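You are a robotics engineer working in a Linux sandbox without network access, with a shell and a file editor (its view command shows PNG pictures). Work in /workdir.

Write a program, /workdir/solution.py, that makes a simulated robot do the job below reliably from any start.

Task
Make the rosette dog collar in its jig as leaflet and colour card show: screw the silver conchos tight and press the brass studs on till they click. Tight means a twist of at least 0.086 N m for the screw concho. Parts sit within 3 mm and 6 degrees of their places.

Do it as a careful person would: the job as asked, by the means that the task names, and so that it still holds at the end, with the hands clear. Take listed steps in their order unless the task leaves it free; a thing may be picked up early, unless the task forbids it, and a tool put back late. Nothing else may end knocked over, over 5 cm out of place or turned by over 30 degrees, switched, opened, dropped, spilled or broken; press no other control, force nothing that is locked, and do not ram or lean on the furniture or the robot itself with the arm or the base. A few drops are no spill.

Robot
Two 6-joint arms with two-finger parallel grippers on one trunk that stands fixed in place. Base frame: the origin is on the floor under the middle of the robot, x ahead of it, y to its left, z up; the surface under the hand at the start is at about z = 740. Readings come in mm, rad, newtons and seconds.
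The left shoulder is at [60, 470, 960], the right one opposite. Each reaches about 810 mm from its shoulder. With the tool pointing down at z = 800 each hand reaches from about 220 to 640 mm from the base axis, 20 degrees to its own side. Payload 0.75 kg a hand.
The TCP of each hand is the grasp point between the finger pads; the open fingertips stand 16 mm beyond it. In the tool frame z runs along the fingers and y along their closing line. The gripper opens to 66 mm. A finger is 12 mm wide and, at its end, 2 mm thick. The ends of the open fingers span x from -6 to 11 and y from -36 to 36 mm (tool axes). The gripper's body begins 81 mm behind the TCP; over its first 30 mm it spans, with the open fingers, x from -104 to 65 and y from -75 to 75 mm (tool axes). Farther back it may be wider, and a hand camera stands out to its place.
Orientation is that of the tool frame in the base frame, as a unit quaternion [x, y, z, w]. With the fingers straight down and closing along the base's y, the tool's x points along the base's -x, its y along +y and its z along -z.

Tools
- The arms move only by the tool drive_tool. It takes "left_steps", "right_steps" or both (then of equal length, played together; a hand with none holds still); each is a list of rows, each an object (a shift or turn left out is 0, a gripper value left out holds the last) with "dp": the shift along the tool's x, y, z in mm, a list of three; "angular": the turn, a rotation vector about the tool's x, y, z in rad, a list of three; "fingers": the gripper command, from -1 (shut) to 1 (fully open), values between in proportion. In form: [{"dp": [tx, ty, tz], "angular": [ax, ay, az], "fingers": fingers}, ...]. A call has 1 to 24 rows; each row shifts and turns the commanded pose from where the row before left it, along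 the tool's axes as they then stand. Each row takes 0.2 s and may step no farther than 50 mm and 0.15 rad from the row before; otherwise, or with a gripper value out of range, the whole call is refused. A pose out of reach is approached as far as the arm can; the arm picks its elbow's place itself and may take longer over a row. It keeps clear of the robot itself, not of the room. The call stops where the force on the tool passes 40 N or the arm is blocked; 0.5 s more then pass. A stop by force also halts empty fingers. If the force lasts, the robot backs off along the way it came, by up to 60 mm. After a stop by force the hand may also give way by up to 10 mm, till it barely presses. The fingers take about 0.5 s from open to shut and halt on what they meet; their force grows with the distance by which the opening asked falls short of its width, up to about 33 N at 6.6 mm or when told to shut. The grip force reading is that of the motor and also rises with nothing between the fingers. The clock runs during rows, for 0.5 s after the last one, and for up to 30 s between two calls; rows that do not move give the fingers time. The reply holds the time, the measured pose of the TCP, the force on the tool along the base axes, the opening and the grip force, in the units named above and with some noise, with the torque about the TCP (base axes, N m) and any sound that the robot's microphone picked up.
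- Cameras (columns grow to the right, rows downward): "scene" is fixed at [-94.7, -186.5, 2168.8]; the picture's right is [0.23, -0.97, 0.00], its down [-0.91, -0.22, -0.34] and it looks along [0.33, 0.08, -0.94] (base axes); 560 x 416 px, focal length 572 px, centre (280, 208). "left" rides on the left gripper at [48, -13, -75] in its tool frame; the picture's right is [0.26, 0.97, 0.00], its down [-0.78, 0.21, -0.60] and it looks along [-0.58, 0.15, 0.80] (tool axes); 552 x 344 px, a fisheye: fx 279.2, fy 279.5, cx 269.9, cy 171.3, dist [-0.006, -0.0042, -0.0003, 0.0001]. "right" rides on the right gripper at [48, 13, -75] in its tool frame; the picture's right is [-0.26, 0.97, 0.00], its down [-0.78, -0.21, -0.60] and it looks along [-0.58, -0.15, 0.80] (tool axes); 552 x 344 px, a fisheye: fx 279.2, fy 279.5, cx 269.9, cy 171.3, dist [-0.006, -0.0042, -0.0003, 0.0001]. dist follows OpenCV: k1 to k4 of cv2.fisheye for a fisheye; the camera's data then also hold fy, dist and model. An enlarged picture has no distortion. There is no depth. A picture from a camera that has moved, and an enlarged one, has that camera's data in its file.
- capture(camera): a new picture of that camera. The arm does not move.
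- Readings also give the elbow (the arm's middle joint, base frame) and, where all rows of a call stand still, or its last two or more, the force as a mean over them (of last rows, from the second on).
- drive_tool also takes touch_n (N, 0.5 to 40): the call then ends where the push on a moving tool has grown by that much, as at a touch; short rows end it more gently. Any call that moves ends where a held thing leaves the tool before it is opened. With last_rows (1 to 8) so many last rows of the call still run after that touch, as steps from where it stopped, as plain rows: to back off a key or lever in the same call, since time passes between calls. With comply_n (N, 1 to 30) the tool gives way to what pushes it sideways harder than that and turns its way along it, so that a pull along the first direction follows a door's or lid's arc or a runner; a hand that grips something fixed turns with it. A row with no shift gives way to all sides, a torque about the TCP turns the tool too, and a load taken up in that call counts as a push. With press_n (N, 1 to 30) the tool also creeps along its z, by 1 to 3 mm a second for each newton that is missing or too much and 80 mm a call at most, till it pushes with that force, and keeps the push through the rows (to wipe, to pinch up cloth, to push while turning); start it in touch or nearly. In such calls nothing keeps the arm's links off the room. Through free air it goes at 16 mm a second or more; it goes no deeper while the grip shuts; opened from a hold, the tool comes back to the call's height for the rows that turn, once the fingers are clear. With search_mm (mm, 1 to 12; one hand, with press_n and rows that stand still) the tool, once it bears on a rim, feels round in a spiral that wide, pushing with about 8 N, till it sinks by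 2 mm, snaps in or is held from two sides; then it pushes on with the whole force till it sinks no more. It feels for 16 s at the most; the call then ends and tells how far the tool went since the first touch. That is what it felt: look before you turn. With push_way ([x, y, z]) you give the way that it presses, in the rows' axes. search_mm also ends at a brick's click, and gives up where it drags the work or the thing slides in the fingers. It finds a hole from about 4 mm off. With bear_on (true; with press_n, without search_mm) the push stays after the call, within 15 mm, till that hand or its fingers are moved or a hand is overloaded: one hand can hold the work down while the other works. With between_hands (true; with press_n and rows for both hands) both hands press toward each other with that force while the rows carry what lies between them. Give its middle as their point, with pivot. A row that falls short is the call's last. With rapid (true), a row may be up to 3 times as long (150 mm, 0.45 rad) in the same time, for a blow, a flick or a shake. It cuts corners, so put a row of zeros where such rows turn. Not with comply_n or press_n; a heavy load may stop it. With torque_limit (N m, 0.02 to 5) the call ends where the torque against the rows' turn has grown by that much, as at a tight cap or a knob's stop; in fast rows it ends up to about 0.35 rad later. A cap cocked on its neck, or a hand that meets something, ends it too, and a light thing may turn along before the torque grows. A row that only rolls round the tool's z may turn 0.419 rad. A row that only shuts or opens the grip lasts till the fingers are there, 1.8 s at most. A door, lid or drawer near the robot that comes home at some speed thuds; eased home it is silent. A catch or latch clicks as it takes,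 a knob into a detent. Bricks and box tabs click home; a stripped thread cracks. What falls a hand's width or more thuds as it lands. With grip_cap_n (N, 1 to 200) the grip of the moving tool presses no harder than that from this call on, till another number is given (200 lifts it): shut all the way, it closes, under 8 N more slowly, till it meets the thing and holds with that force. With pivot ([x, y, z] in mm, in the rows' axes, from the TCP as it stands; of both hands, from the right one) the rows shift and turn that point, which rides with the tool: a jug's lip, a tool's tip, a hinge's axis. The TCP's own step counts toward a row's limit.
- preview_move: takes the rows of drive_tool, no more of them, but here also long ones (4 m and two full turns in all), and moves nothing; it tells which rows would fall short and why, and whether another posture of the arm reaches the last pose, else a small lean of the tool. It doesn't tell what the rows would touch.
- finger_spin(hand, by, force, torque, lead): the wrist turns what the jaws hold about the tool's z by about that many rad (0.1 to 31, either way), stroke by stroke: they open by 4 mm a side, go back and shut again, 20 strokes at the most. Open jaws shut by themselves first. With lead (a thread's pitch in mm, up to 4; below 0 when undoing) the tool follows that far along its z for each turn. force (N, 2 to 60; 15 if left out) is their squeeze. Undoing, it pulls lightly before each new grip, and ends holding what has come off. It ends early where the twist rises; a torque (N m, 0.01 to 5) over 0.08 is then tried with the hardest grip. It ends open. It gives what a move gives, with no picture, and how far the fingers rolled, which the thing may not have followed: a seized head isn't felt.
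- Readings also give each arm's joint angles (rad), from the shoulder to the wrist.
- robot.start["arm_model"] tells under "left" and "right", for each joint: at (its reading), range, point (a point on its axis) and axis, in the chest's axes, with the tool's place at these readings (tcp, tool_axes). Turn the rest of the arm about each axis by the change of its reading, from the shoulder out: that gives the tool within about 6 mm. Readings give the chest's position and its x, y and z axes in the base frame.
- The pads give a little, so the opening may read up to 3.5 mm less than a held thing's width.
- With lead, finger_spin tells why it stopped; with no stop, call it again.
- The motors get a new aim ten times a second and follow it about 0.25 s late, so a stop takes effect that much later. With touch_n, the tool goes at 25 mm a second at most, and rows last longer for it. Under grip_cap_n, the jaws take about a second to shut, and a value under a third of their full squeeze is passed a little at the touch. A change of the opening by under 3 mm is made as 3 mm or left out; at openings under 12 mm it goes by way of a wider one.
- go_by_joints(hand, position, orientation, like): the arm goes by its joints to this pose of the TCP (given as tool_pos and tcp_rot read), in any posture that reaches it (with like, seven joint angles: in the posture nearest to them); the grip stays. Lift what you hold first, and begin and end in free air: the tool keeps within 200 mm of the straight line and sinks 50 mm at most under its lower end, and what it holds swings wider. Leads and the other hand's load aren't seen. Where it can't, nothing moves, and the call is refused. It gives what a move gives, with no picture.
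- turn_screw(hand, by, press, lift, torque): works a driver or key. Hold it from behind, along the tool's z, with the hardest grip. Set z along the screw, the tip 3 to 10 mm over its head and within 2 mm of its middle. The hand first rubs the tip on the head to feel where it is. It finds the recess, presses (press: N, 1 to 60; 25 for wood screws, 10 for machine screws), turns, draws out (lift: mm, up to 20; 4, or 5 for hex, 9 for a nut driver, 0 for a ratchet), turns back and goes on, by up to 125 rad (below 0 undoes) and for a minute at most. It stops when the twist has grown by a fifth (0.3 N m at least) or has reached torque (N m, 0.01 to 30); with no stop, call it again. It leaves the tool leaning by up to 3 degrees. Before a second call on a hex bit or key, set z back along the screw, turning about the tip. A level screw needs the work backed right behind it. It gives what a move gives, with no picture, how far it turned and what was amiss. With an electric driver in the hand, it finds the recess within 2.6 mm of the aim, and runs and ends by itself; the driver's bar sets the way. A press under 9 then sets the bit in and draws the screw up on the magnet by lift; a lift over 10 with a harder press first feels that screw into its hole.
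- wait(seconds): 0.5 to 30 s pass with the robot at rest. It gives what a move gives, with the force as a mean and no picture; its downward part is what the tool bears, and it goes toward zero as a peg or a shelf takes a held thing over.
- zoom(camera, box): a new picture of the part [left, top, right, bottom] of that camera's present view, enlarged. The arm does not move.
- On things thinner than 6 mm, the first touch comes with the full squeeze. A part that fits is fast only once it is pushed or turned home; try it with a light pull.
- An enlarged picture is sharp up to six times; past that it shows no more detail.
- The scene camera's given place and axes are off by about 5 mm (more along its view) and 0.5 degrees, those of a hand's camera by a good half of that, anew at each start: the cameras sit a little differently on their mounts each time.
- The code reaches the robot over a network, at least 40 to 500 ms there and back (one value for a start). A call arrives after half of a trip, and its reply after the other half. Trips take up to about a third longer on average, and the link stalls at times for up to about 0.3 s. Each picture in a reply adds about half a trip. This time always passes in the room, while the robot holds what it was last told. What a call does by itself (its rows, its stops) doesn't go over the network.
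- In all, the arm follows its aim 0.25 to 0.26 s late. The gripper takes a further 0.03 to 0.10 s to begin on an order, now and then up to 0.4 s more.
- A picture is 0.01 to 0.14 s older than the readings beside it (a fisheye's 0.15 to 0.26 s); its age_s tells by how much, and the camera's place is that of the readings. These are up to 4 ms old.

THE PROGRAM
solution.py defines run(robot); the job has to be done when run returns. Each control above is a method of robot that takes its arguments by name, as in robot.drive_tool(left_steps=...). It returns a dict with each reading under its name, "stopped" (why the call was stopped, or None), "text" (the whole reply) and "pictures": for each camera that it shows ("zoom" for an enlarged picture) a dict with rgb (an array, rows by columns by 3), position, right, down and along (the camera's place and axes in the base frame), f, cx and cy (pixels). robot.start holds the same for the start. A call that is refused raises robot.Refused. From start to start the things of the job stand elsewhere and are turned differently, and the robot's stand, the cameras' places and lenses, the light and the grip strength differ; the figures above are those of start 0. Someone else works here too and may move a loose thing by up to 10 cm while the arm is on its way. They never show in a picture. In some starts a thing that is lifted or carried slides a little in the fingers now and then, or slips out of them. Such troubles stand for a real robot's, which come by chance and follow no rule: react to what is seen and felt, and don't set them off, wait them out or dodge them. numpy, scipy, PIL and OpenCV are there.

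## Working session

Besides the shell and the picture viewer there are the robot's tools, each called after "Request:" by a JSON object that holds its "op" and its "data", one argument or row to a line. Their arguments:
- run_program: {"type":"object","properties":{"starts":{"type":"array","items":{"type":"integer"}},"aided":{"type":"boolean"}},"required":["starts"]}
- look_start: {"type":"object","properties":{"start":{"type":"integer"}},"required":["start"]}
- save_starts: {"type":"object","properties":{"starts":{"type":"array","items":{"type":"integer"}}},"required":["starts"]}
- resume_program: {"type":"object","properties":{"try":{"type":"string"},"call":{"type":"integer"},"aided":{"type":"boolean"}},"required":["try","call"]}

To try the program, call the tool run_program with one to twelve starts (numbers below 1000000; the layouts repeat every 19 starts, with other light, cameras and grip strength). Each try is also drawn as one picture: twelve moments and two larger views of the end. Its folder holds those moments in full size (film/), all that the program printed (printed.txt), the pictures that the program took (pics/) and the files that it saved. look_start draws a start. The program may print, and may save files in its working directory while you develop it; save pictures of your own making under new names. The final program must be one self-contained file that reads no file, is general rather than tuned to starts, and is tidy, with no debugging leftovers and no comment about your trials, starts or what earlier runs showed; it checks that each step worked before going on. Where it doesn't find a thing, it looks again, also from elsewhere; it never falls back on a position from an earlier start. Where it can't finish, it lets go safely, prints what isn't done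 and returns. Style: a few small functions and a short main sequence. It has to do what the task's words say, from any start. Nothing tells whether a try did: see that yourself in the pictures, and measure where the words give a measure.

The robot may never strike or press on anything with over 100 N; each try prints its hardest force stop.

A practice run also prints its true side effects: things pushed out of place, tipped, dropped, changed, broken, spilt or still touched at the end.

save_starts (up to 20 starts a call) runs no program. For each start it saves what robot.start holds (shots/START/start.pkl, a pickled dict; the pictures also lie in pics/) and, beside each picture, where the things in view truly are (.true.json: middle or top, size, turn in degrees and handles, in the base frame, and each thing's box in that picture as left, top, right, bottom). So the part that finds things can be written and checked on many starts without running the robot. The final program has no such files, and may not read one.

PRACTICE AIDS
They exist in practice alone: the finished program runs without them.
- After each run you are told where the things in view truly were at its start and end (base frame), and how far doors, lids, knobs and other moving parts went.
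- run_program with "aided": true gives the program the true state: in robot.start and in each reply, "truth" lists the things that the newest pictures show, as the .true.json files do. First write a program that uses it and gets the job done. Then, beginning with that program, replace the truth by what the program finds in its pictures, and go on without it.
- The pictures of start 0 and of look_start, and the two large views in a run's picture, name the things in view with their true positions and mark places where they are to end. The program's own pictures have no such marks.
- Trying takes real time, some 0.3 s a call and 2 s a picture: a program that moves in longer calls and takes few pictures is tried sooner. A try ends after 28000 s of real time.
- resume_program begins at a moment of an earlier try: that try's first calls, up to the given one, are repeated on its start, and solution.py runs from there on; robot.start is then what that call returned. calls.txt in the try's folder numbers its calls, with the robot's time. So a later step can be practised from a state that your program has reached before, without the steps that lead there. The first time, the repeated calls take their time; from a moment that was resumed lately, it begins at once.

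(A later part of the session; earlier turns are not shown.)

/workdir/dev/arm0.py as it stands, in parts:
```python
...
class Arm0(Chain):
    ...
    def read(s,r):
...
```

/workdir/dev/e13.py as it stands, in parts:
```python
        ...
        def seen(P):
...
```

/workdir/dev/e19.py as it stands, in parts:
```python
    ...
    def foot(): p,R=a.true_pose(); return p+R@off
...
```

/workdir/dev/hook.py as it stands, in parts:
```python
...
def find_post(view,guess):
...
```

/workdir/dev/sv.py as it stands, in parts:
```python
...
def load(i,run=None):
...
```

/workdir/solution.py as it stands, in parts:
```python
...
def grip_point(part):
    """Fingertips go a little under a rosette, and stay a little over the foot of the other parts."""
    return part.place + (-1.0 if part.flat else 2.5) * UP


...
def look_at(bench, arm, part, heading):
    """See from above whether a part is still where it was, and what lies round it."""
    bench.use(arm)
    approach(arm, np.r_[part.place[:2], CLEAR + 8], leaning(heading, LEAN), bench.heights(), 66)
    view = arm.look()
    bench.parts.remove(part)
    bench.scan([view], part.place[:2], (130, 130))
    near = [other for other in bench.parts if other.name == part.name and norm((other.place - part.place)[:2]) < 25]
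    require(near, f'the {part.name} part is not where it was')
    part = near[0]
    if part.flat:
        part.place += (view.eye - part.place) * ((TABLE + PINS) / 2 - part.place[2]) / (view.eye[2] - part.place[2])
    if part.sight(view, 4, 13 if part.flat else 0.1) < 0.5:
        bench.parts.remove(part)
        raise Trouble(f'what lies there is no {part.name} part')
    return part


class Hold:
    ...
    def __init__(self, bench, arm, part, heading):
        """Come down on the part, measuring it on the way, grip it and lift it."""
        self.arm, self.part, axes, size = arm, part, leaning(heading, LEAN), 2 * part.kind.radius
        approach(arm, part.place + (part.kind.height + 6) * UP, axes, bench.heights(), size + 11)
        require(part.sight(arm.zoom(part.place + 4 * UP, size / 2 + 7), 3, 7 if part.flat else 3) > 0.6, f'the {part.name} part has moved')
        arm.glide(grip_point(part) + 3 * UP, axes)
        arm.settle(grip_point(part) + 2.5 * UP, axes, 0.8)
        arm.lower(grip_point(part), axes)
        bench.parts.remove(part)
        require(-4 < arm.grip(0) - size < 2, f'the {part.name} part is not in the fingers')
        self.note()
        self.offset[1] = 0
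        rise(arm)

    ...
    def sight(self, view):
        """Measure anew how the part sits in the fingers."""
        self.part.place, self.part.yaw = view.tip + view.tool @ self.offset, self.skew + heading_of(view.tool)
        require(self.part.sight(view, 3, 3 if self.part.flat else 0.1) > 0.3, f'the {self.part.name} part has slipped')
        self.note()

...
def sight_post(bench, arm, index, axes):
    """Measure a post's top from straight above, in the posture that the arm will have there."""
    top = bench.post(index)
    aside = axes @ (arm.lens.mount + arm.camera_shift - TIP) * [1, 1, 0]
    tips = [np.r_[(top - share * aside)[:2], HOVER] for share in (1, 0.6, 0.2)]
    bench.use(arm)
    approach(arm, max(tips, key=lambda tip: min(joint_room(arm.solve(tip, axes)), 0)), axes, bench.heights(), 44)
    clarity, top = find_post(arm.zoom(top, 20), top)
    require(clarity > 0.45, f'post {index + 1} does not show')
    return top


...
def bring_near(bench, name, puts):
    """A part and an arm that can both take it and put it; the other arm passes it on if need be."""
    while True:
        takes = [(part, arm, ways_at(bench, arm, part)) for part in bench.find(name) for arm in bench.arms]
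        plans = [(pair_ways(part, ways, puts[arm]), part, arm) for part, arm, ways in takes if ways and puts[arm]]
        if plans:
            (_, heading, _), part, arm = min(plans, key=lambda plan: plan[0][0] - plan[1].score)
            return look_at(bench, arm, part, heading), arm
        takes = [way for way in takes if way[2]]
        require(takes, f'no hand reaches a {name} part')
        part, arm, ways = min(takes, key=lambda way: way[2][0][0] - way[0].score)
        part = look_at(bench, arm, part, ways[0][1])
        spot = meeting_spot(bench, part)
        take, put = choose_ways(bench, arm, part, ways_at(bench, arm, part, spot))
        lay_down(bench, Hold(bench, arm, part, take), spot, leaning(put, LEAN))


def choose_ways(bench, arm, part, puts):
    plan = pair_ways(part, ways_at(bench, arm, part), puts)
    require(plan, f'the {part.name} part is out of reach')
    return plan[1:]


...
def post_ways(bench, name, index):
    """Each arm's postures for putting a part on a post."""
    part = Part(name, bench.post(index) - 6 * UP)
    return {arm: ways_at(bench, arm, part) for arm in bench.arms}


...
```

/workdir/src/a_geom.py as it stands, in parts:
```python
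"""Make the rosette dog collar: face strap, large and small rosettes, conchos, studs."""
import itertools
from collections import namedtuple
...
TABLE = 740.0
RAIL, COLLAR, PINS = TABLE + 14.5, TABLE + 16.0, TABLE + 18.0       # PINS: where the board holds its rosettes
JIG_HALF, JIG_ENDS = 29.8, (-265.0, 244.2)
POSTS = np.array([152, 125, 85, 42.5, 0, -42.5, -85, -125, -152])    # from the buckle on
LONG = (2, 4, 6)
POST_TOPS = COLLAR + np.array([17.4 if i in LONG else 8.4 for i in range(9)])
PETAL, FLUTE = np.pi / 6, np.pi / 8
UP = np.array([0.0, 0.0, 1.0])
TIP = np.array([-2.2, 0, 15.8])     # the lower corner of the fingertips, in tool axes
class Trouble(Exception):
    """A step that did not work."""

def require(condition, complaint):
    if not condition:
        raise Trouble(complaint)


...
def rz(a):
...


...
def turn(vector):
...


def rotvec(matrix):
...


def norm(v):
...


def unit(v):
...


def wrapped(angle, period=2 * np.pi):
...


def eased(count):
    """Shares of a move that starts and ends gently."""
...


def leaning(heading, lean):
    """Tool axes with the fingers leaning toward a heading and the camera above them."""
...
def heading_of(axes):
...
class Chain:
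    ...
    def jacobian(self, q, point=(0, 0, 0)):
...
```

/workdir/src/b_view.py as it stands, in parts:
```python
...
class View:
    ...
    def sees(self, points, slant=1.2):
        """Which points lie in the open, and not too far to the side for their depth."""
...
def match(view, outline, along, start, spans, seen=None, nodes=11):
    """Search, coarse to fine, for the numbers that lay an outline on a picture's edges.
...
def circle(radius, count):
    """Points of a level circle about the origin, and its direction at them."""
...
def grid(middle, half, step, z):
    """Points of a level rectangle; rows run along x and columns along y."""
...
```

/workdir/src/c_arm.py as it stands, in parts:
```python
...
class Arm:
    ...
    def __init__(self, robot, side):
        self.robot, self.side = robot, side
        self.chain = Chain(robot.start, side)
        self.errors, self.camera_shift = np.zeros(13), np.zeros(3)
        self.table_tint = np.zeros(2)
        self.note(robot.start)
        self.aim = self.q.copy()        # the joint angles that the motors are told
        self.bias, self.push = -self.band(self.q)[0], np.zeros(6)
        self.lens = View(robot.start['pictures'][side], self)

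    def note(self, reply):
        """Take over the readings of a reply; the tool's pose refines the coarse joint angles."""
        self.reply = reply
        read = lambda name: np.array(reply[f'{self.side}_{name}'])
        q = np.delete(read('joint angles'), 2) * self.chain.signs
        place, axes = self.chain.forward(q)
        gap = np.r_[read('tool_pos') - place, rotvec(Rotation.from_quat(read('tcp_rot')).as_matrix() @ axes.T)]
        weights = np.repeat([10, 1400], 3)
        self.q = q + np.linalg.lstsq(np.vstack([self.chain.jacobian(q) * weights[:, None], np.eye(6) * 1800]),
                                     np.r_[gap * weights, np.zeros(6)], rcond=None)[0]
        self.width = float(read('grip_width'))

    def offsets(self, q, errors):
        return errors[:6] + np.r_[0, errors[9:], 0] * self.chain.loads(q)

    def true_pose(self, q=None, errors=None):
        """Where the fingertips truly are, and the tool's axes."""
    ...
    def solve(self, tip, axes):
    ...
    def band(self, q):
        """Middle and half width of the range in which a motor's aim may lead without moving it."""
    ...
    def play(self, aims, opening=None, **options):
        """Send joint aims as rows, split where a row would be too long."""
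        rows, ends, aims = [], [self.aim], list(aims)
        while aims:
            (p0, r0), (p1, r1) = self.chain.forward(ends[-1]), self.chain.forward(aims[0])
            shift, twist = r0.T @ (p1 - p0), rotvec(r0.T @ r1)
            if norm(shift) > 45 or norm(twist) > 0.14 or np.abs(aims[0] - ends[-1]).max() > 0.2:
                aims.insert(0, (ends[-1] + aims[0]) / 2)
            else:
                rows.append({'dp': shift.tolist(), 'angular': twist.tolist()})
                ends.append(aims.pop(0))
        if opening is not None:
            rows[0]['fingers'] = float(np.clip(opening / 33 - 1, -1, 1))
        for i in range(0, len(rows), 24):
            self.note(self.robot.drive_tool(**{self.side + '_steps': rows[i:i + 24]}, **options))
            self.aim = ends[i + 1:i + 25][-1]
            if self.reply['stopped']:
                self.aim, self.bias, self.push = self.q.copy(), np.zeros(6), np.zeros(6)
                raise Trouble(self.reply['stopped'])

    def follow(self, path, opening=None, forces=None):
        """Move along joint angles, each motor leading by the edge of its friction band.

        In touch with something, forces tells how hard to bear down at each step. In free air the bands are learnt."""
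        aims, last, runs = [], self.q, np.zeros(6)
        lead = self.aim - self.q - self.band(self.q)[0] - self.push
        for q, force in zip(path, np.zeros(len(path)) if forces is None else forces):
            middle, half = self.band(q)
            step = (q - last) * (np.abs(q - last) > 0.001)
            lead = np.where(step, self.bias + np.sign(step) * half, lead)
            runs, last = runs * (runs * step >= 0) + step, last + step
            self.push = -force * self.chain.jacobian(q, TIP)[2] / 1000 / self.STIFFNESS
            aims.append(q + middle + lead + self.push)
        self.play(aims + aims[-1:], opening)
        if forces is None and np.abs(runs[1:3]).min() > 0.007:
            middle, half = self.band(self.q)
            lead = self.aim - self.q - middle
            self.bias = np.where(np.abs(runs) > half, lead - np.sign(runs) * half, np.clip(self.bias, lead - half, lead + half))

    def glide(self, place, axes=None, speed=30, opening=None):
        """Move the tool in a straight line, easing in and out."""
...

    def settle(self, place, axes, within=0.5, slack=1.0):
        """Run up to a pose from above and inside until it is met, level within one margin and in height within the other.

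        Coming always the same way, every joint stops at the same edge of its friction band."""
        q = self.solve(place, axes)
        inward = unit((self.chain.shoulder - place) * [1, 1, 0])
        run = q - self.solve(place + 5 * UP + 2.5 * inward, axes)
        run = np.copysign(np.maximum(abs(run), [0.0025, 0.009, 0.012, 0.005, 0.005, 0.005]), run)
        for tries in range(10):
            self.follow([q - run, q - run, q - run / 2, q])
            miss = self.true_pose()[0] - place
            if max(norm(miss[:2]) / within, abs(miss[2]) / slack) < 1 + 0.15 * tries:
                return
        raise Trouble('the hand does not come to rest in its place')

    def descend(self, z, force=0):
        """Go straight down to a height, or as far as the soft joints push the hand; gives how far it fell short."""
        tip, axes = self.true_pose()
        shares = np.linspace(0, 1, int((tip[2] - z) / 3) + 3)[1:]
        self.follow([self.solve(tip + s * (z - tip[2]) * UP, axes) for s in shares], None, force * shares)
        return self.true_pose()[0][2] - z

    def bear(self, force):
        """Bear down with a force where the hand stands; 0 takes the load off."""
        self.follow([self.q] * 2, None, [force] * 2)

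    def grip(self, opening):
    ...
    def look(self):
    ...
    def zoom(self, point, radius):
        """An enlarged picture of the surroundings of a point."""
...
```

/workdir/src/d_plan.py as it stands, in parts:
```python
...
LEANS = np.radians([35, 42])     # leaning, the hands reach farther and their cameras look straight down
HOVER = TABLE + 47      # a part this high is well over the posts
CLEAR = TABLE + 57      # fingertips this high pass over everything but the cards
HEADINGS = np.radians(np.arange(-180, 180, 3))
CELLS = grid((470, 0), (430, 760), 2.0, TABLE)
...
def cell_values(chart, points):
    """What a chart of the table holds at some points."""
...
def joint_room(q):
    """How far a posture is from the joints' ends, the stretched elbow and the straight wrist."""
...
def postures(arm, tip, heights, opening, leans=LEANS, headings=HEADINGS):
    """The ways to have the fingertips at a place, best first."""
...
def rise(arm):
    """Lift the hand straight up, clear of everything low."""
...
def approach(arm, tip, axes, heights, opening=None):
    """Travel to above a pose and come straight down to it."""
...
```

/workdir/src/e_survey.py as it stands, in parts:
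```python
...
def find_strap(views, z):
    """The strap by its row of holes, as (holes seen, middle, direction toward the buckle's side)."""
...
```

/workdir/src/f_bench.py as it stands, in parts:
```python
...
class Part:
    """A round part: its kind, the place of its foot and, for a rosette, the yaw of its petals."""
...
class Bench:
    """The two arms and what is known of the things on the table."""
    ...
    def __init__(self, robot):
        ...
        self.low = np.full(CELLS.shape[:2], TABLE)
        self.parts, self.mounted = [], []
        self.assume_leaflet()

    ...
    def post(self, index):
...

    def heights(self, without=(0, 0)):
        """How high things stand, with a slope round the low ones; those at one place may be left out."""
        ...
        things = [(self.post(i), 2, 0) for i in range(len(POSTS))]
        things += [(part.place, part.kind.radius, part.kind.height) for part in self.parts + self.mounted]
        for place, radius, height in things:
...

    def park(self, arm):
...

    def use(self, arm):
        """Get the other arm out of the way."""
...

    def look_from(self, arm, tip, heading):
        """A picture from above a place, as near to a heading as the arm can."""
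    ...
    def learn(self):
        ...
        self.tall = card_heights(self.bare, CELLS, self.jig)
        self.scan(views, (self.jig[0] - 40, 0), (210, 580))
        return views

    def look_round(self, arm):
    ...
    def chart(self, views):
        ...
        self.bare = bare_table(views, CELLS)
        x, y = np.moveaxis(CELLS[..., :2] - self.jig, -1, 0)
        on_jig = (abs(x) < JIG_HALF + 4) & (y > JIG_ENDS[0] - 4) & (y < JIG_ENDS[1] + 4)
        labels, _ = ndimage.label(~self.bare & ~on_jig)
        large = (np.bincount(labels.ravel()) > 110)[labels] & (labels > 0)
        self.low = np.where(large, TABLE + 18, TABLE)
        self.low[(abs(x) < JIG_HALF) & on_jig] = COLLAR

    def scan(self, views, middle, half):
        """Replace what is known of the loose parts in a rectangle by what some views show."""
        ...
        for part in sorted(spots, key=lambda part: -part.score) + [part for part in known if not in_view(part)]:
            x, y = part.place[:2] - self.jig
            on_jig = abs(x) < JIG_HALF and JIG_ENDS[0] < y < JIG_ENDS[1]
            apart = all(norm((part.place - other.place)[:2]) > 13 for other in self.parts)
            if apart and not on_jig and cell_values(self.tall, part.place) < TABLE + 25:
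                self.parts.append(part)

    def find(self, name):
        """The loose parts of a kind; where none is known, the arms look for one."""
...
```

```bash
cd /workdir; grep -E "^[0-9]+ \[" runs/033_start8/printed.txt | cut -c1-150 | awk 'NR%2==1'; python3 - <<'E'
import json,collections
for s in range(19):
    T={}
    for c in ('scene','left','right'):
        for t in json.load(open(f'/workdir/shots/{s}/pics/000_{c}.true.json'))['things']: T[(t['name'],tuple(t['centre']))]=t
    print(s,dict(collections.Counter(k[0] for k in T)) if s<2 else '', end=' ')
    if s==0: print([ (k,[a for a in t if a not in ('name','centre','size','yaw','tilt','foot_top_z','box')]) for k,t in T.items() if len(t)>7][:5])
E
```

```text
300 [-1.   2.5 -5.3] w 18.0 [ 0.7 -0.8  4. ] tz 0.17 d -11.2 z 772.5 c 0.94 778.0 -54.0 -113.0 -111.0
310 [ 0.6  0.3 -2.3] w 17.8 [ 0.  -0.1 -0.2] tz 0.2 d -9.5 z 772.4 c 0.93 778.0 -165.0 -112.0 -110.0
316 [-0.3 -0.6  0.3] w 18.0 [0.2 0.5 1.5] tz 0.23 d 9.5 z 772.4 c 0.94 778.0 83.0 -110.0 -110.0
322 [-0.2 -0.3 -0. ] w 17.8 [ 0.2 -0.2  0.8] tz 0.2 d -9.5 z 772.2 c 0.93 778.0 -28.0 -110.0 -110.0
328 [ 1.1 -0.2 -0.1] w 18.0 [ 0.8 -1.3  0.7] tz 0.19 d -11.0 z 772.0 c 0.97 778.0 -140.0 -106.0 -110.0
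335 [ 0.1 -0.8 -0. ] w 17.8 [ 0.2 -0.7  0.9] tz 0.14 d -11.2 z 771.9 c 0.96 777.0 108.0 -106.0 -110.0
341 [0.5 0.5 0.8] w 18.0 [ 0.7 -0.1  1.8] tz -0.11 d -11.2 z 771.9 c 0.97 777.0 -4.0 -105.0 -110.0
347 [ 0.2  1.1 -0.3] w 17.8 [0.1 0.9 0.8] tz 0.18 d -11.2 z 771.5 c 0.97 777.0 -116.0 -106.0 -110.0
353 [-0.6  0.1 -0.4] w 17.9 [ 0.4 -0.1  0.8] tz -0.09 d -11.2 z 770.9 c 0.96 777.0 132.0 -106.0 -110.0
359 [-0.   0.2  0.5] w 17.7 [ 0.7 -0.3  1.5] tz 0.19 d -11.0 z 771.1 c 0.97 776.0 21.0 -106.0 -110.0
365 [ 0.3 -0.8 -0.1] w 17.9 [ 0.6 -0.1  0.5] tz 0.18 d -9.5 z 770.8 c 0.96 776.0 -89.0 -106.0 -110.0
371 [ 0.2 -0.6  0.8] w 17.8 [ 0.  -0.4  1.3] tz 0.17 d -9.5 z 770.5 c 0.97 776.0 159.0 -106.0 -110.0
377 [ 0.6 -0.1  0.2] w 17.9 [ 0.2 -0.   0.9] tz 0.17 d -11.0 z 770.2 c 0.97 776.0 48.0 -106.0 -110.0
383 [-0.1 -0.1 -0.5] w 17.8 [0.2 0.  0.2] tz 0.17 d -11.2 z 770.2 c 0.97 776.0 -63.0 -106.0 -110.0
389 [-0.1  0.5  0.1] w 17.8 [0.3 0.5 0.8] tz 0.19 d -9.5 z 769.7 c 0.97 775.0 -175.0 -106.0 -110.0
395 [-0.3 -0.7  0.6] w 17.8 [-0.1 -0.1  1.6] tz 0.18 d -11.0 z 769.8 c 0.97 775.0 74.0 -106.0 -111.0
401 [ 0.1  0.4 -0.3] w 17.8 [ 0.3 -0.3  1.2] tz 0.21 d 11.2 z 769.7 c 0.97 775.0 -38.0 -106.0 -111.0
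407 [-0.6 -0.9 -0.2] w 17.9 [0.  0.  0.5] tz 0.22 d 11.2 z 769.1 c 0.97 775.0 -149.0 -106.0 -110.0
413 [ 1.1 -0.5  0.4] w 17.8 [ 0.2 -1.2  1. ] tz 0.23 d -9.5 z 769.2 c 0.96 774.0 98.0 -106.0 -110.0
419 [-0.1 -0.3 -0.3] w 17.7 [ 0.7 -0.3  1.2] tz 0.35 d -9.5 z 769.0 c 0.98 774.0 11.0 -106.0 -111.0
425 [-0.5  1.2 -0.3] w 17.9 [-0.6  2.2  0.5] tz 0.2 d -1.7 z 769.1 c 0.97 774.0 3.0 -106.0 -111.0
431 [ 0.1 -0.8  0.2] w 17.6 [0.9 4.4 1.4] tz 0.32 d -0.3 z 769.0 c 0.98 774.0 2.0 -106.0 -111.0
438 [-0.2  0.6 -0.1] w 17.8 [ 0.7  0.5 -0.1] tz 0.28 d -1.7 z 769.0 c 0.97 774.0 1.0 -106.0 -111.0
0 {'face strap': 1, 'large leather rosette': 3, 'small leather rosette': 3, 'screw concho': 3, 'brass stud': 6} []
1 {'face strap': 1, 'large leather rosette': 3, 'small leather rosette': 3, 'screw concho': 3, 'brass stud': 6} 2  3  4  5  6  7  8  9  10  11  12  13  14  15  16  17  18  
```

View /workdir/start0/pics/000_scene.png

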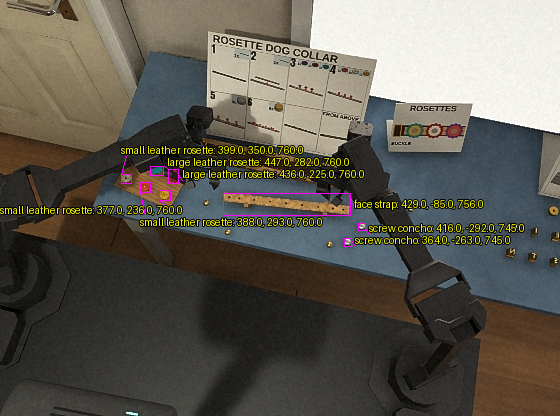

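```bash
cd /workdir; python3 - <<'E'
import re
p='src/c_arm.py'; s=open(p).read()
s=s.replace("""        self.table_tint = np.zeros(2)
""","""        self.table_tint, self.clicks = np.zeros(2), 0
""")
s=s.replace("""        self.width = float(read('grip_width'))
""","""        self.width = float(read('grip_width'))
        self.clicks += any(line.startswith('heard') and ('snap' in line or 'click' in line)
                           for line in reply['text'].splitlines())
""")
s=s.replace("""            if self.reply['stopped']:
                self.aim, self.bias, self.push = self.q.copy(), np.zeros(6), np.zeros(6)
                raise Trouble(self.reply['stopped'])
""","""            if self.reply['stopped'] or 'out of reach' in self.reply['text']:
                self.aim, self.bias, self.push = self.q.copy(), np.zeros(6), np.zeros(6)
                raise Stop(self.reply['stopped'] or 'a pose was out of reach')
""")
s=s.replace("def follow(self, path, opening=None, forces=None):","def follow(self, path, opening=None, forces=None, **options):")
s=s.replace("""        self.play(aims + aims[-1:], opening)
        if forces is None and np.abs(runs[1:3]).min() > 0.007:
            middle, half = self.band(self.q)
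            lead = self.aim - self.q - middle
            self.bias = np.where(np.abs(runs) > half, lead - np.sign(runs) * half, np.clip(self.bias, lead - half, lead + half))
""","""        self.play(aims + aims[-1:], opening, **options)
        if forces is None and np.abs(runs[1:3]).min() > 0.007:
            miss = (path[-1] - self.q) * (runs != 0)
            self.bias = self.bias + miss * np.interp(norm(self.true_pose(path[-1])[0] - self.true_pose()[0]), [1, 4], [0.5, 0.9])
""")
a=s.index("    def settle"); b=s.index("    def descend")
s=s[:a]+'''    def settle(self, place, axes, within=0.7):
        """Run up to a pose from above and inside until it is met.

        Coming always the same way, every joint stops at the same edge of its friction band."""
        q = self.solve(place, axes)
        inward = unit((self.chain.shoulder - place) * [1, 1, 0])
        run = q - self.solve(place + 5 * UP + 2.5 * inward, axes)
        run = np.copysign(np.maximum(abs(run), [0.0025, 0.009, 0.012, 0.005, 0.005, 0.005]), run)
        for tries in range(8):
            self.follow([q - run, q - run, q - run / 2, q])
            if norm((self.true_pose()[0] - place) * [1, 1, 0.5]) < within + 0.25 * tries:
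                return
        raise Trouble('the hand does not come to rest in its place')

'''+s[b:]
a=s.index("    def bear")
s=s[:a]+'''    def rub(self, middle, radius, force):
        """Bear down and lead the fingertips round a small circle, with the joints that stick least."""
        angles = np.arange(14) * np.pi / 6
        rim = np.r_[np.c_[np.cos(angles), np.sin(angles)] * radius, [[0, 0]]] + (middle - self.true_pose()[0])[:2]
        slope = self.chain.jacobian(self.q, TIP)[:2] * [0.2, 0, 0, 1, 1, 0]
        steps = rim @ np.linalg.pinv(slope).T * [0.2, 0, 0, 1, 1, 0]
        self.follow(self.q + steps, None, [force] * len(steps))

'''+s[a:]
open(p,'w').write(s)
p='src/a_geom.py'; s=open(p).read()
s=s.replace('''def require(''','''class Stop(Trouble):
    """A move that ended early."""


def require(''')
open(p,'w').write(s)
E
grep -h "heard" runs/03[0-5]*/printed.txt runs/02[5-9]*/printed.txt | cut -c1-140 | sort | uniq -c | sort -rn | head -20
```

```text
      1   # 306  ['heard: snap']
      1   # 142  ['heard: snap']
```

```bash
cd /workdir; cat > src/g_strap.py <<'E'

# ---------------------------------------------------------------- the strap
def long_outline(edges, ends, rings):
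    """Straight edges along y, each (x, z), and rings on the middle line, each (y, z, radius)."""
    ys = np.arange(*ends, 2.5)
    parts = [(np.c_[0 * ys + x, ys, 0 * ys + z], np.outer(ys * 0 + 1, [0, 1, 0])) for x, z in edges]
    parts += [(circle(r, 20)[0] + [0, y, z], circle(r, 20)[1]) for y, z, r in rings]
    return tuple(map(np.vstack, zip(*parts)))


STRAP = long_outline([(-12, 0), (12, 0)], (-166, 167), [(y, 0, 3.1) for y in POSTS])


def find_long(view, outline, middle, axes, reach):
    """Middle and axes of the strap or the jig, starting from a guess, and how clearly it shows."""
    points, along = middle + outline[0] @ axes.T, outline[1] @ axes.T
    shown = view.sees(points, 1.0)
    if shown.sum() < 30:
        return middle, axes, 0
    points, along = points[shown], along[shown]
    pivot = middle + axes[:, 1] * ((points.mean(0) - middle) @ axes[:, 1])
    ways = np.array([axes[:, 0], axes[:, 1], unit(view.eye - pivot)])
    swing = 1 / (1.5 * norm(points.std(0)))

    def moved(x, points=points):
        x = np.pad(x, (0, 5 - len(x)))
        twist = turn(swing * (x[2] * UP + x[4] * axes[:, 0]))
        return pivot + x[[0, 1, 3]] @ ways + (points - pivot) @ twist.T

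    x, _ = match(view, moved, along, (0, 0, 0), (reach, reach, min(reach, 3)), nodes=13)
    x, clarity = match(view, moved, along, np.r_[x, 0, 0], (0.5, 0.5, 0.5, 3, 3), nodes=7)
    return moved(x, middle), (moved(x, middle + axes.T) - moved(x, middle)).T, clarity


def sight_collar(bench, view):
    """Middle and axes of the collar's top as this view has them."""
    edges = [(s * JIG_HALF, TABLE if s * (view.eye[0] - bench.jig[0]) > JIG_HALF else RAIL) for s in (-1, 1)]
    edges = np.array(edges + [(-16.5, RAIL), (16.5, RAIL)]) - [0, COLLAR]
    outline = long_outline(edges, (-220, 180), [(y, z - COLLAR - 1.5, 2.1) for y, z in zip(POSTS, POST_TOPS)] * 2)
    middle, axes, clarity = find_long(view, outline, np.r_[bench.jig, COLLAR], np.eye(3), 5)
    require(clarity > 0.5, 'the collar does not show in the jig')
    return middle, axes


def locate_strap(bench):
    """Middle and axes of the strap's top, on its rest or on the table; it is looked for unless just seen."""
    views, bench.views = bench.views, []
    more = bench.roam(bench.strap)
    while True:
        holes, middle, way = max((find_strap(views, z) for z in (PINS, TABLE + 4)), key=lambda found: found[0])
        if holes >= 5:
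            bench.strap = middle
            return middle, rz(np.arctan2(-way[0], way[1]))
        views = [next(more, None)]
        require(views[0], 'the strap is not to be seen')


def strap_grip(bench, middle, axes):
    """The best way to take the strap that also serves over the jig: arm, place along it, tool axes in its frame."""
    heights, grips = bench.heights(), []
    for arm, out in zip(bench.arms, (1, -1)):
        heading = np.arctan2(*(-out * axes[1::-1, 1]))
        for along, lean in itertools.product(out * np.array([-42.5, -21, 0, 21, 42.5, 64, 85, 125]), LEANS):
            there = postures(arm, middle + along * axes[:, 1] - 6 * UP, heights, 38, [lean], [heading])
            here = postures(arm, np.r_[bench.jig + [0, along], COLLAR + 1], heights, 32, [lean], [-out * np.pi / 2])
            if there and here:
                grips.append((there[0].cost + here[0].cost + (along / 90) ** 2, arm, along, here[0].axes))
    require(grips, 'no hand can bring the strap to the jig')
    return min(grips, key=lambda grip: grip[0])[1:]


def take_strap(bench, arm, middle, axes, along, tool):
    """Come down on the strap, looking on the way, and grip it by its edges; gives its pose in the tool's frame."""
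    def pose(gap):
        tip = middle + along * axes[:, 1] - 6.5 * UP
        return np.r_[tip[:2], max(tip[2], bench.floor(tip) + 0.5) + gap], rz(rotvec(axes)[2]) @ tool

    approach(arm, *pose(45), bench.heights(), 38)
    for reach, gap in ((8, 14), (3, 3)):
        middle, axes, clarity = find_long(arm.look(), STRAP, middle, axes, reach)
        require(clarity > 0.6, 'the strap is not where it was')
        arm.glide(*pose(gap))
    arm.settle(*pose(3), 1.0)
    arm.descend(pose(0)[0][2])
    require(20 < arm.grip(0) < 26, 'the strap is not in the fingers')
    tip, tool = arm.true_pose()
    return tool.T @ (middle - tip), tool.T @ axes


def strap_in_hand(arm, offset, skew):
    """The strap's middle and axes in the tool's frame, measured anew."""
    view = arm.look()
    middle, axes, clarity = find_long(view, STRAP, view.tip + view.tool @ offset, view.tool @ skew, 4)
    require(clarity > 0.55 and arm.width > 20, 'the strap has slipped')
    return view.tool.T @ (middle - view.tip), view.tool.T @ axes


def thread_strap(arm, offset, skew, seat, lie):
    """Carry the held strap over the collar and lower it onto the posts."""
    pose = lambda gap: (seat + (4 + gap) * lie[:, 2] - lie @ skew.T @ offset, lie @ skew.T)
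    arm.glide(np.r_[arm.true_pose()[0][:2], COLLAR + 28])
    for gap in (28, 23):
        offset, skew = strap_in_hand(arm, offset, skew)
        arm.glide(*pose(gap))
    offset, skew = strap_in_hand(arm, offset, skew)
    thread(arm, *pose(POST_TOPS.max() - COLLAR))
    require(arm.descend(pose(3)[0][2]) < 3 or arm.descend(pose(3)[0][2]) < 3, 'the strap does not go down its posts')


def lay_strap(bench):
    """Measure the posts with the empty hand, then fetch the strap and lay it on them."""
    middle, axes = locate_strap(bench)
    arm, along, tool = strap_grip(bench, middle, axes)
    bench.use(arm)
    approach(arm, np.r_[bench.jig + [0, along], COLLAR + 24], tool, bench.heights(), 38)
    seat, lie = sight_collar(bench, arm.look())
    offset, skew = take_strap(bench, arm, middle, axes, along, tool)
    tip, tool = arm.true_pose()
    try:
        thread_strap(arm, offset, skew, seat, lie)
    except Trouble:
        if arm.grip(0) > 15:
            arm.glide(np.r_[arm.true_pose()[0][:2], COLLAR + 32])
            arm.glide(np.r_[tip[:2], COLLAR + 32], tool)
            arm.glide(tip + 2 * UP, tool)
        raise
    finally:
        arm.grip(32)
    arm.glide(arm.true_pose()[0] + 24 * UP)
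    bench.strap, axes, clarity = find_long(arm.look(), STRAP, seat + 4 * UP, lie, 3)
    ends = bench.strap - seat - 4 * UP + np.outer([-150, 150], axes[:, 1] - lie[:, 1])
    require(clarity > 0.5 and norm(ends * [1, 1, 0.6]).max() < 3, 'the strap does not lie flat on its posts')
E
cat > src/h_carry.py <<'E'

# ---------------------------------------------------------------- carrying round parts
def grip_point(part):
    """Fingertips go a little under a rosette, and stay a little over the foot of the other parts."""
    return part.place + (-1.0 if part.flat else 2.5) * UP


def ways_at(bench, arm, part):
    """An arm's postures for holding a part where it is."""
    return postures(arm, grip_point(part), bench.heights(part.place), 2 * part.kind.radius + 11)


def pair_ways(part, takes, puts):
    """The best postures for taking a part and putting it down level, as (cost, take, put); petals end along the strap."""
    def cost(take, put):
        skew = (part.yaw + put.heading - take.heading) / PETAL if part.flat and part.yaw is not None else 0
        return take.cost + put.cost + 0.12 * np.abs(take.q - put.q)[3:].sum() + 4 * abs(skew - round(skew))

    pairs = [(cost(take, put), take, put) for take in takes for put in puts if take.lean == put.lean]
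    return min(pairs, key=lambda pair: pair[0], default=None)


def choose_ways(bench, arm, part, puts):
    pair = pair_ways(part, ways_at(bench, arm, part), puts)
    require(pair, f'the {part.name} part is out of reach')
    return pair[1:]


def look_at(bench, arm, part, way):
    """See from above whether a part is still where it was, and what lies round it."""
    bench.use(arm)
    approach(arm, np.r_[part.place[:2], CLEAR + 8], way.axes, bench.heights(), 66)
    view = arm.look()
    bench.parts.remove(part)
    bench.scan([view], part.place[:2], (130, 130))
    near = [other for other in bench.parts if other.name == part.name and norm((other.place - part.place)[:2]) < 25]
    require(near, f'the {part.name} part is not where it was')
    part = near[0]
    if part.flat:
        part.place += (view.eye - part.place) * ((TABLE + PINS) / 2 - part.place[2]) / (view.eye[2] - part.place[2])
    if part.sight(view, 4, 13 if part.flat else 0.1) < 0.5:
        bench.parts.remove(part)
        raise Trouble(f'what lies there is no {part.name} part')
    return part


class Hold:
    """A part in a hand. As a context, it lays the part on the table when something goes wrong."""

    def __init__(self, bench, arm, part, way):
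        """Come down on the part, measuring it on the way, and grip it."""
        self.bench, self.arm, self.part, self.way, size = bench, arm, part, way, 2 * part.kind.radius
        approach(arm, part.place + (part.kind.height + 6) * UP, way.axes, bench.heights(), size + 11)
        view = arm.zoom(part.place + 4 * UP, size / 2 + 7)
        require(part.sight(view, 3, 7 if part.flat else 3) > 0.6, f'the {part.name} part has moved')
        arm.settle(grip_point(part) + 3 * UP, way.axes, 1.0)
        arm.descend(grip_point(part)[2])
        require(-4 < arm.grip(0) - size < 2, f'the {part.name} part is not in the fingers')
        bench.parts.remove(part)
        self.note()
        self.offset[1] = 0

    def __enter__(self):
        return self

    def __exit__(self, failure, *_):
        if failure and self.arm.width < 2 * self.part.kind.radius + 4 and self.arm.grip(0) > 3:
            rise(self.arm)
            self.lay_down(*free_spot(self.bench, self.arm, self.part, [self.way]))

    def note(self):
        tip, axes = self.arm.true_pose()
        self.offset, self.skew = axes.T @ (self.part.place - tip), self.part.yaw - heading_of(axes)

    def reckon(self):
        """Bring the part's place and yaw up to date with the hand's."""
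        tip, axes = self.arm.true_pose()
        self.part.place, self.part.yaw = tip + axes @ self.offset, self.skew + heading_of(axes)
        return self.part

    def sight(self):
        """Measure anew how the part sits in the fingers."""
        part = self.reckon()
        clarity = part.sight(self.arm.zoom(part.place + 4 * UP, part.kind.radius + 7), 3.5, 3)
        require(clarity > 0.3 and abs(self.arm.width + 1 - 2 * part.kind.radius) < 3, f'the {part.name} part has slipped')
        self.note()

    def pose(self, foot, way):
        return foot - way.axes @ self.offset, way.axes

    def hover(self, foot, way):
        """Carry the part to above a place and see how it sits."""
        approach(self.arm, *self.pose(np.r_[foot[:2], HOVER], way), self.bench.heights())
        self.arm.glide(*self.pose(foot + 7 * UP, way))
        self.sight()

    def let_go(self):
        self.arm.bear(0)
        self.arm.grip(2 * self.part.kind.radius + 9)
        return self.reckon()

    def lay_down(self, spot, way):
        approach(self.arm, *self.pose(spot + 6 * UP, way), self.bench.heights())
        self.arm.descend(self.pose(spot - 3 * UP, way)[0][2])
        self.let_go().place[2] = TABLE
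        self.bench.parts.append(self.part)


def free_spot(bench, arm, part, takes, serves=lambda laid: True):
    """A clear place between the arms where a part may be laid, and the posture for that."""
    room = 2 * ndimage.distance_transform_edt(bench.bare & (bench.heights(part.place) <= TABLE))
    spots = grid((bench.jig[0] - 130, 0), (80, 260), 10, TABLE).reshape(-1, 3)
    reach = np.max([norm((spots - other.chain.shoulder)[:, :2]) for other in bench.arms], 0)
    costs = np.maximum(reach, 580) + 10 * np.maximum(0, part.kind.radius + 28 - cell_values(room, spots))
    for spot in spots[np.argsort(costs)[:150:3]]:
        laid = Part(part.name, spot)
        pair = pair_ways(laid, takes, ways_at(bench, arm, laid))
        if pair and serves(laid):
            return spot, pair[2]
    raise Trouble('there is no room to lay a part down')


def bring_near(bench, name, puts):
    """A part and an arm that can both take it and put it; if need be, it is first laid where that can be done."""
    plan = lambda arm, part: pair_ways(part, ways_at(bench, arm, part), puts[arm]) if puts[arm] else None
    for _ in range(3):
        choices = list(itertools.product(bench.arms, bench.find(name)))
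        plans = [(pair, arm, part) for arm, part in choices if (pair := plan(arm, part))]
        if plans:
            pair, arm, part = min(plans, key=lambda choice: choice[0][0] - choice[2].score)
            return look_at(bench, arm, part, pair[1]), arm
        plans = [(ways[0], arm, part) for arm, part in choices if (ways := ways_at(bench, arm, part))]
        require(plans, f'no hand reaches a {name} part')
        way, arm, part = min(plans, key=lambda choice: choice[0].cost - choice[2].score)
        part = look_at(bench, arm, part, way)
        spot, put = free_spot(bench, arm, part, ways_at(bench, arm, part), lambda laid: any(plan(a, laid) for a in bench.arms))
        with Hold(bench, arm, part, choose_ways(bench, arm, part, [put])[0]) as hold:
            hold.lay_down(spot, put)
    raise Trouble(f'no hand can bring a {name} part to its post')


def view_post(bench, arm, index, way):
    """An enlarged picture from straight above a post, in a given posture, and the post's top as far as the strap tells it."""
    top = bench.post(index)
    aside = way.axes @ (arm.lens.mount + arm.camera_shift - TIP) * [1, 1, 0]
    tips = [np.r_[(top - share * aside)[:2], HOVER + 6] for share in (1, 0.6, 0.2)]
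    bench.use(arm)
    approach(arm, max(tips, key=lambda tip: min(joint_room(arm.solve(tip, way.axes)), 0)), way.axes, bench.heights(), 52)
    view = arm.zoom(top, 24)
    strap = np.r_[top[:2], COLLAR + 4]
    points, along = long_outline([(-12, 0), (12, 0)], (-30, 31), [])
    ways = np.array([[1, 0, 0], unit(view.eye - strap)])
    x, clarity = match(view, lambda x: strap + x[:2] @ ways + points @ rz(x[2]).T, along, (0, 0, 0), (5, 4, 0.03))
    require(clarity > 0.2, f'the strap does not show at post {index + 1}')
    return view, top + x[:2] @ ways


def fetch(bench, name, index, puts):
    """Measure a post with the empty hand and take a part for it; puts lists each arm's postures there.

    Gives the hold, the post's top and the posture."""
    part, arm = bring_near(bench, name, puts)
    take, put = choose_ways(bench, arm, part, puts[arm])
    clarity, top = find_post(*view_post(bench, arm, index, put))
    require(clarity > 0.45, f'post {index + 1} does not show')
    part = look_at(bench, arm, part, take)
    alike = [way for way in puts[arm] if way.lean == put.lean and abs(way.heading - put.heading) < 0.11]
    take, put = choose_ways(bench, arm, part, alike)
    return Hold(bench, arm, part, take), top, put


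def post_ways(bench, name, index):
    """Each arm's postures for putting a part on a post."""
    part = Part(name, bench.post(index) - 4 * UP)
    return {arm: ways_at(bench, arm, part) for arm in bench.arms}


def check_mounted(bench, view, name, index, foot, depth):
    """Find a part on its post, near where its foot should be; one that is not there no longer counts as mounted."""
    part = bench.mounted.pop((name, index))
    part.place, part.yaw = foot, None
    part.sight(view, 3.5, depth)
    clarity = part.sight(view, 1, 1.5)
    require(clarity > 0.5 and norm((part.place - foot)[:2]) < 3, f'the {name} part does not sit on post {index + 1}')
    bench.mounted[name, index] = part
    return part
E
cat > src/i_fit.py <<'E'

# ---------------------------------------------------------------- rosettes
def fit_rosette(bench, name, index, layer):
    """Thread a rosette on its post, with a petal along the strap as on the card."""
    hold, top, way = fetch(bench, name, index, post_ways(bench, name, index))
    arm, seat = hold.arm, top + (COLLAR + 4 * layer - POST_TOPS[index]) * UP
    with hold:
        hold.hover(top, way)
        thread(arm, *hold.pose(top, way))
        arm.descend(hold.pose(seat + 2.5 * UP, way)[0][2])
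    bench.mounted[name, index] = hold.let_go()
    arm.glide(top + 12 * UP)
    rosette = check_mounted(bench, arm.zoom(seat, hold.part.kind.radius + 7), name, index, seat, 5)
    require(abs(rosette.place[2] - seat[2]) < 3, f'the {name} rosette does not lie flat')


# ---------------------------------------------------------------- conchos
def best_stroke(bench, arm, index):
    """An arm's best clockwise stroke on a concho, as (cost, its postures), or None.

    The strokes end halfway between two flutes, so that it shows whether the concho has followed."""
    tip, strokes = bench.post(index) - 1.5 * UP, []
    ways = {(way.lean, way.heading): way for way in postures(arm, tip, bench.heights(tip), 30)}
    for lean, steps, first in itertools.product(LEANS, (11, 19, 26), range(26, len(HEADINGS))):
        run = [ways.get((lean, HEADINGS[first - step])) for step in range(steps + 1)]
        if all(run) and np.abs(np.diff([way.q for way in run], axis=0)).max() < 0.2:
            strokes.append((max(way.cost for way in run) + 20 / steps, run))
    return min(strokes, key=lambda stroke: stroke[0], default=None)


def swing(arm, tip, way, opening, force=0, **options):
    """Work the fingers, then turn the hand about the upright through its fingertips, bearing down meanwhile."""
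    start, axes = arm.true_pose()
    sweep = wrapped(way.heading - heading_of(axes))
    shares = eased(int(abs(sweep) / 0.1) + 2)
    path = [arm.solve(start + s * (tip - start), leaning(way.heading - (1 - s) * sweep, way.lean)) for s in shares]
    arm.follow([arm.q] + path, opening, np.r_[0, [force] * (len(path) - 1), 0] if force else None, **options)


def has_caught(hold, run):
    """Whether a held concho has taken its thread: then it does not follow a turn backward."""
    arm, part = hold.arm, hold.part
    swing(arm, arm.true_pose()[0], run[0], 0, 4)
    carried, part.yaw = hold.reckon().yaw, None
    part.sight(arm.zoom(part.place + 8 * UP, 16), 2, 1)
    caught = abs(wrapped(part.yaw - carried, FLUTE)) > FLUTE / 4
    hold.note()
    swing(arm, arm.true_pose()[0], run[-1 if caught else 4], 0, 4)
    return caught


def start_concho(bench, index, strokes):
    """Set a concho on its post and give it a first turn."""
    hold, top, way = fetch(bench, 'concho', index, {arm: [strokes[arm][1][4]] if strokes[arm] else [] for arm in bench.arms})
    with hold:
        hold.hover(top, way)
        thread(hold.arm, *hold.pose(top, way), 2, lambda: has_caught(hold, strokes[hold.arm][1]))
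    bench.mounted['concho', index] = hold.let_go()


def tighten(bench, arm, index, first, last):
    """Screw a concho down stroke by stroke, till the fingers slip on it with more than the twist that is asked."""
    view, top = view_post(bench, arm, index, last)
    concho = check_mounted(bench, view, 'concho', index, top - 2.5 * UP, 4)
    sight = lambda: check_mounted(bench, arm.zoom(concho.place + 8 * UP, 20), 'concho', index, concho.place, 3).place
    arm.grip(30)
    arm.settle(np.r_[concho.place[:2], top[2] - 1.5], last.axes, 1.2)
    end = sight()
    swing(arm, arm.true_pose()[0], first, 30)
    drift = end - sight()
    level, stuck = top[2] - 1.5 - drift[2], 0
    for _ in range(int(16 * 2 * np.pi / (first.heading - last.heading))):
        tip, yaw = np.r_[concho.place[:2], level], concho.yaw
        if norm(arm.true_pose()[0] - tip) > 2:
            arm.settle(tip, first.axes, 1.2)
        swing(arm, np.r_[tip[:2], arm.true_pose()[0][2]] + drift, last, 0, 4)
        gripped = arm.width > 16
        swing(arm, tip, first, 30)
        down = sight()[2] < level - 1.5
        stuck = stuck + 1 if gripped and down and abs(wrapped(concho.yaw - yaw, FLUTE)) < FLUTE / 5 else 0
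        if stuck == 3:
            return
    raise Trouble(f'the concho on post {index + 1} does not get tight')


def fit_concho(bench, index):
    strokes = {arm: best_stroke(bench, arm, index) for arm in bench.arms}
    require(any(strokes.values()), f'no hand can turn a concho on post {index + 1}')
    if ('concho', index) not in bench.mounted:
        start_concho(bench, index, strokes)
    arm = min(filter(strokes.get, strokes), key=lambda arm: strokes[arm][0])
    tighten(bench, arm, index, strokes[arm][1][0], strokes[arm][1][-1])


# ---------------------------------------------------------------- studs
def press_stud(bench, arm, index, way):
    """Press on a stud's dome with the nearly shut fingers, ever harder, till it clicks."""
    view, top = view_post(bench, arm, index, way)
    stud = check_mounted(bench, view, 'stud', index, top - 3.5 * UP, 2)
    dome, clicks = stud.place + stud.kind.height * UP, arm.clicks
    arm.grip(5)
    arm.settle(dome + 3 * UP, way.axes)
    arm.descend(dome[2] - 1, 6)
    for force in range(10, 31, 4):
        if arm.clicks == clicks:
            arm.bear(force)
    arm.bear(0)
    require(arm.clicks > clicks, f'the stud on post {index + 1} does not click')


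def fit_stud(bench, index):
    puts = post_ways(bench, 'stud', index)
    if ('stud', index) not in bench.mounted:
        hold, top, way = fetch(bench, 'stud', index, puts)
        clicks = hold.arm.clicks
        with hold:
            hold.hover(top, way)
            thread(hold.arm, *hold.pose(top, way))
        bench.mounted['stud', index] = hold.let_go()
        if hold.arm.clicks > clicks:
            return
    arm = min(filter(puts.get, puts), key=lambda arm: puts[arm][0].cost)
    press_stud(bench, arm, index, puts[arm][0])
E
cat > src/z_main.py <<'E'

# ---------------------------------------------------------------- the job
STEPS = ([('face strap', lay_strap, ())]
         + [(f'large {name} rosette', fit_rosette, (name, index, 1)) for name, index in zip(('teal', 'red', 'purple'), LONG)]
         + [(f'small {name} rosette', fit_rosette, (name, index, 2)) for name, index in zip(('yellow', 'white', 'orange'), LONG)]
         + [(f'concho on post {index + 1}', fit_concho, (index,)) for index in LONG]
         + [(f'stud on post {index + 1}', fit_stud, (index,)) for index in range(len(POSTS)) if index not in LONG])


def attempt(bench, title, step, arguments, tries=6):
    """Do a step, afresh after each trouble; tells whether it is done."""
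    for _ in range(tries):
        try:
            step(bench, *arguments)
            return True
        except (Trouble, bench.refused) as trouble:
            print(f'{title}: {trouble}')
            bench.stand_clear()
    return False


def run(robot):
    bench = Bench(robot)
    left = [('survey of the bench', Bench.learn, ())] + STEPS
    while left and attempt(bench, *left[0]):
        left.pop(0)
    attempt(bench, 'clearing the hands', Bench.park_all, ())
    print('Not done: ' + ', '.join(title for title, *_ in left) if left else 'The collar is done.')
E
python3 - <<'E'
p='src/d_plan.py'; s=open(p).read()
s+='''

def thread(arm, tip, axes, depth=4.5, seated=None):
    """Set a held thing's hole on a post, whose top it meets at this pose; where it stays on top, rub round for it."""
    seated = seated or (lambda: arm.true_pose()[0][2] < tip[2] - 2.2)
    arm.settle(tip + 2.5 * UP, axes)
    for radius in (0, 1.2, 2.2):
        if radius:
            arm.rub(tip, radius, 3)
        arm.descend(tip[2] - depth, 1)
        if seated():
            return
    raise Trouble('the part does not find its post')
'''
open(p,'w').write(s)
p='src/c_arm.py'; s=open(p).read()
s=s.replace("shares = np.linspace(0, 1, int((tip[2] - z) / 3) + 3)[1:]","shares = np.linspace(0, 1, int(abs(tip[2] - z) / 3) + 3)[1:]")
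open(p,'w').write(s)
p='src/f_bench.py'; s=open(p).read()
s=s.replace("""        self.parts, self.mounted = [], []
""","""        self.parts, self.mounted, self.views = [], {}, []
        self.strap, self.refused = np.array([400.0, 0, PINS]), robot.Refused
""")
s=s.replace("for part in self.parts + self.mounted]","for part in (*self.parts, *self.mounted.values())]")
s=s.replace('''    def heights(self''','''    def on_jig(self, points, margin=0):
        x, y = np.moveaxis(points[..., :2] - self.jig, -1, 0)
        return (abs(x) < JIG_HALF + margin) & (y > JIG_ENDS[0] - margin) & (y < JIG_ENDS[1] + margin)

    def floor(self, point):
        return COLLAR if self.on_jig(point) else TABLE

    def heights(self''')
s=s.replace('''    def use(self''','''    def park_all(self):
        for arm in self.arms:
            self.park(arm)

    def stand_clear(self):
        """After a trouble, take the load off a hand that is low, open it and lift it."""
        for arm in self.arms:
            if arm.true_pose()[0][2] < CLEAR - 4:
                with contextlib.suppress(Trouble, self.refused):
                    arm.bear(0)
                    arm.grip(min(66, max(arm.width + 6, 24)))
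                    rise(arm)

    def use(self''')
s=s.replace('''        self.scan(views, (self.jig[0] - 40, 0), (210, 580))
        return views
''','''        self.scan(views, (self.jig[0] - 40, 0), (210, 580))
        self.views = views
''')
s=s.replace('''        x, y = np.moveaxis(CELLS[..., :2] - self.jig, -1, 0)
        on_jig = (abs(x) < JIG_HALF + 4) & (y > JIG_ENDS[0] - 4) & (y < JIG_ENDS[1] + 4)
        labels, _ = ndimage.label(~self.bare & ~on_jig)
''','''        labels, _ = ndimage.label(~self.bare & ~self.on_jig(CELLS, 4))
''').replace("self.low[(abs(x) < JIG_HALF) & on_jig] = COLLAR","self.low[self.on_jig(CELLS)] = COLLAR")
s=s.replace('''            x, y = part.place[:2] - self.jig
            on_jig = abs(x) < JIG_HALF and JIG_ENDS[0] < y < JIG_ENDS[1]
''','').replace("if apart and not on_jig and","if apart and not self.on_jig(part.place) and")
a=s.index("    def find(self")
s=s[:a]+'''    def roam(self, near):
        """Views of the table from place after place, beginning near a given one."""
        spots = grid((self.jig[0] - 100, 0), (70, 450), 140, 860).reshape(-1, 3)
        for spot in sorted(spots, key=lambda spot: norm(spot - near)):
            view = self.look_from(self.arms[int(spot[1] < 0)], spot, 0.4 * np.sign(spot[1]))
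            if view:
                yield view

    def find(self, name):
        """The loose parts of a kind; where none is known, the arms look for one."""
        views = self.roam(self.arms[0].true_pose()[0] if self.arms[0].q[1] > 0 else self.arms[1].true_pose()[0])
        while not any(part.name == name for part in self.parts):
            view = next(views, None)
            require(view, f'no loose {name} part is to be seen')
            self.scan([view], view.eye[:2], (170, 170))
        return [part for part in self.parts if part.name == name]
'''
open(p,'w').write(s)
p='src/a_geom.py'; s=open(p).read()
s=s.replace("import itertools","import contextlib\nimport itertools")
open(p,'w').write(s)
E
git -C /workdir status 2>&1 | head -1; which git
```

```text
bash: line 707: git: command not foundwhich: no git in (/usr/local/sbin:/usr/local/bin:/usr/sbin:/usr/bin:/sbin:/bin)
```

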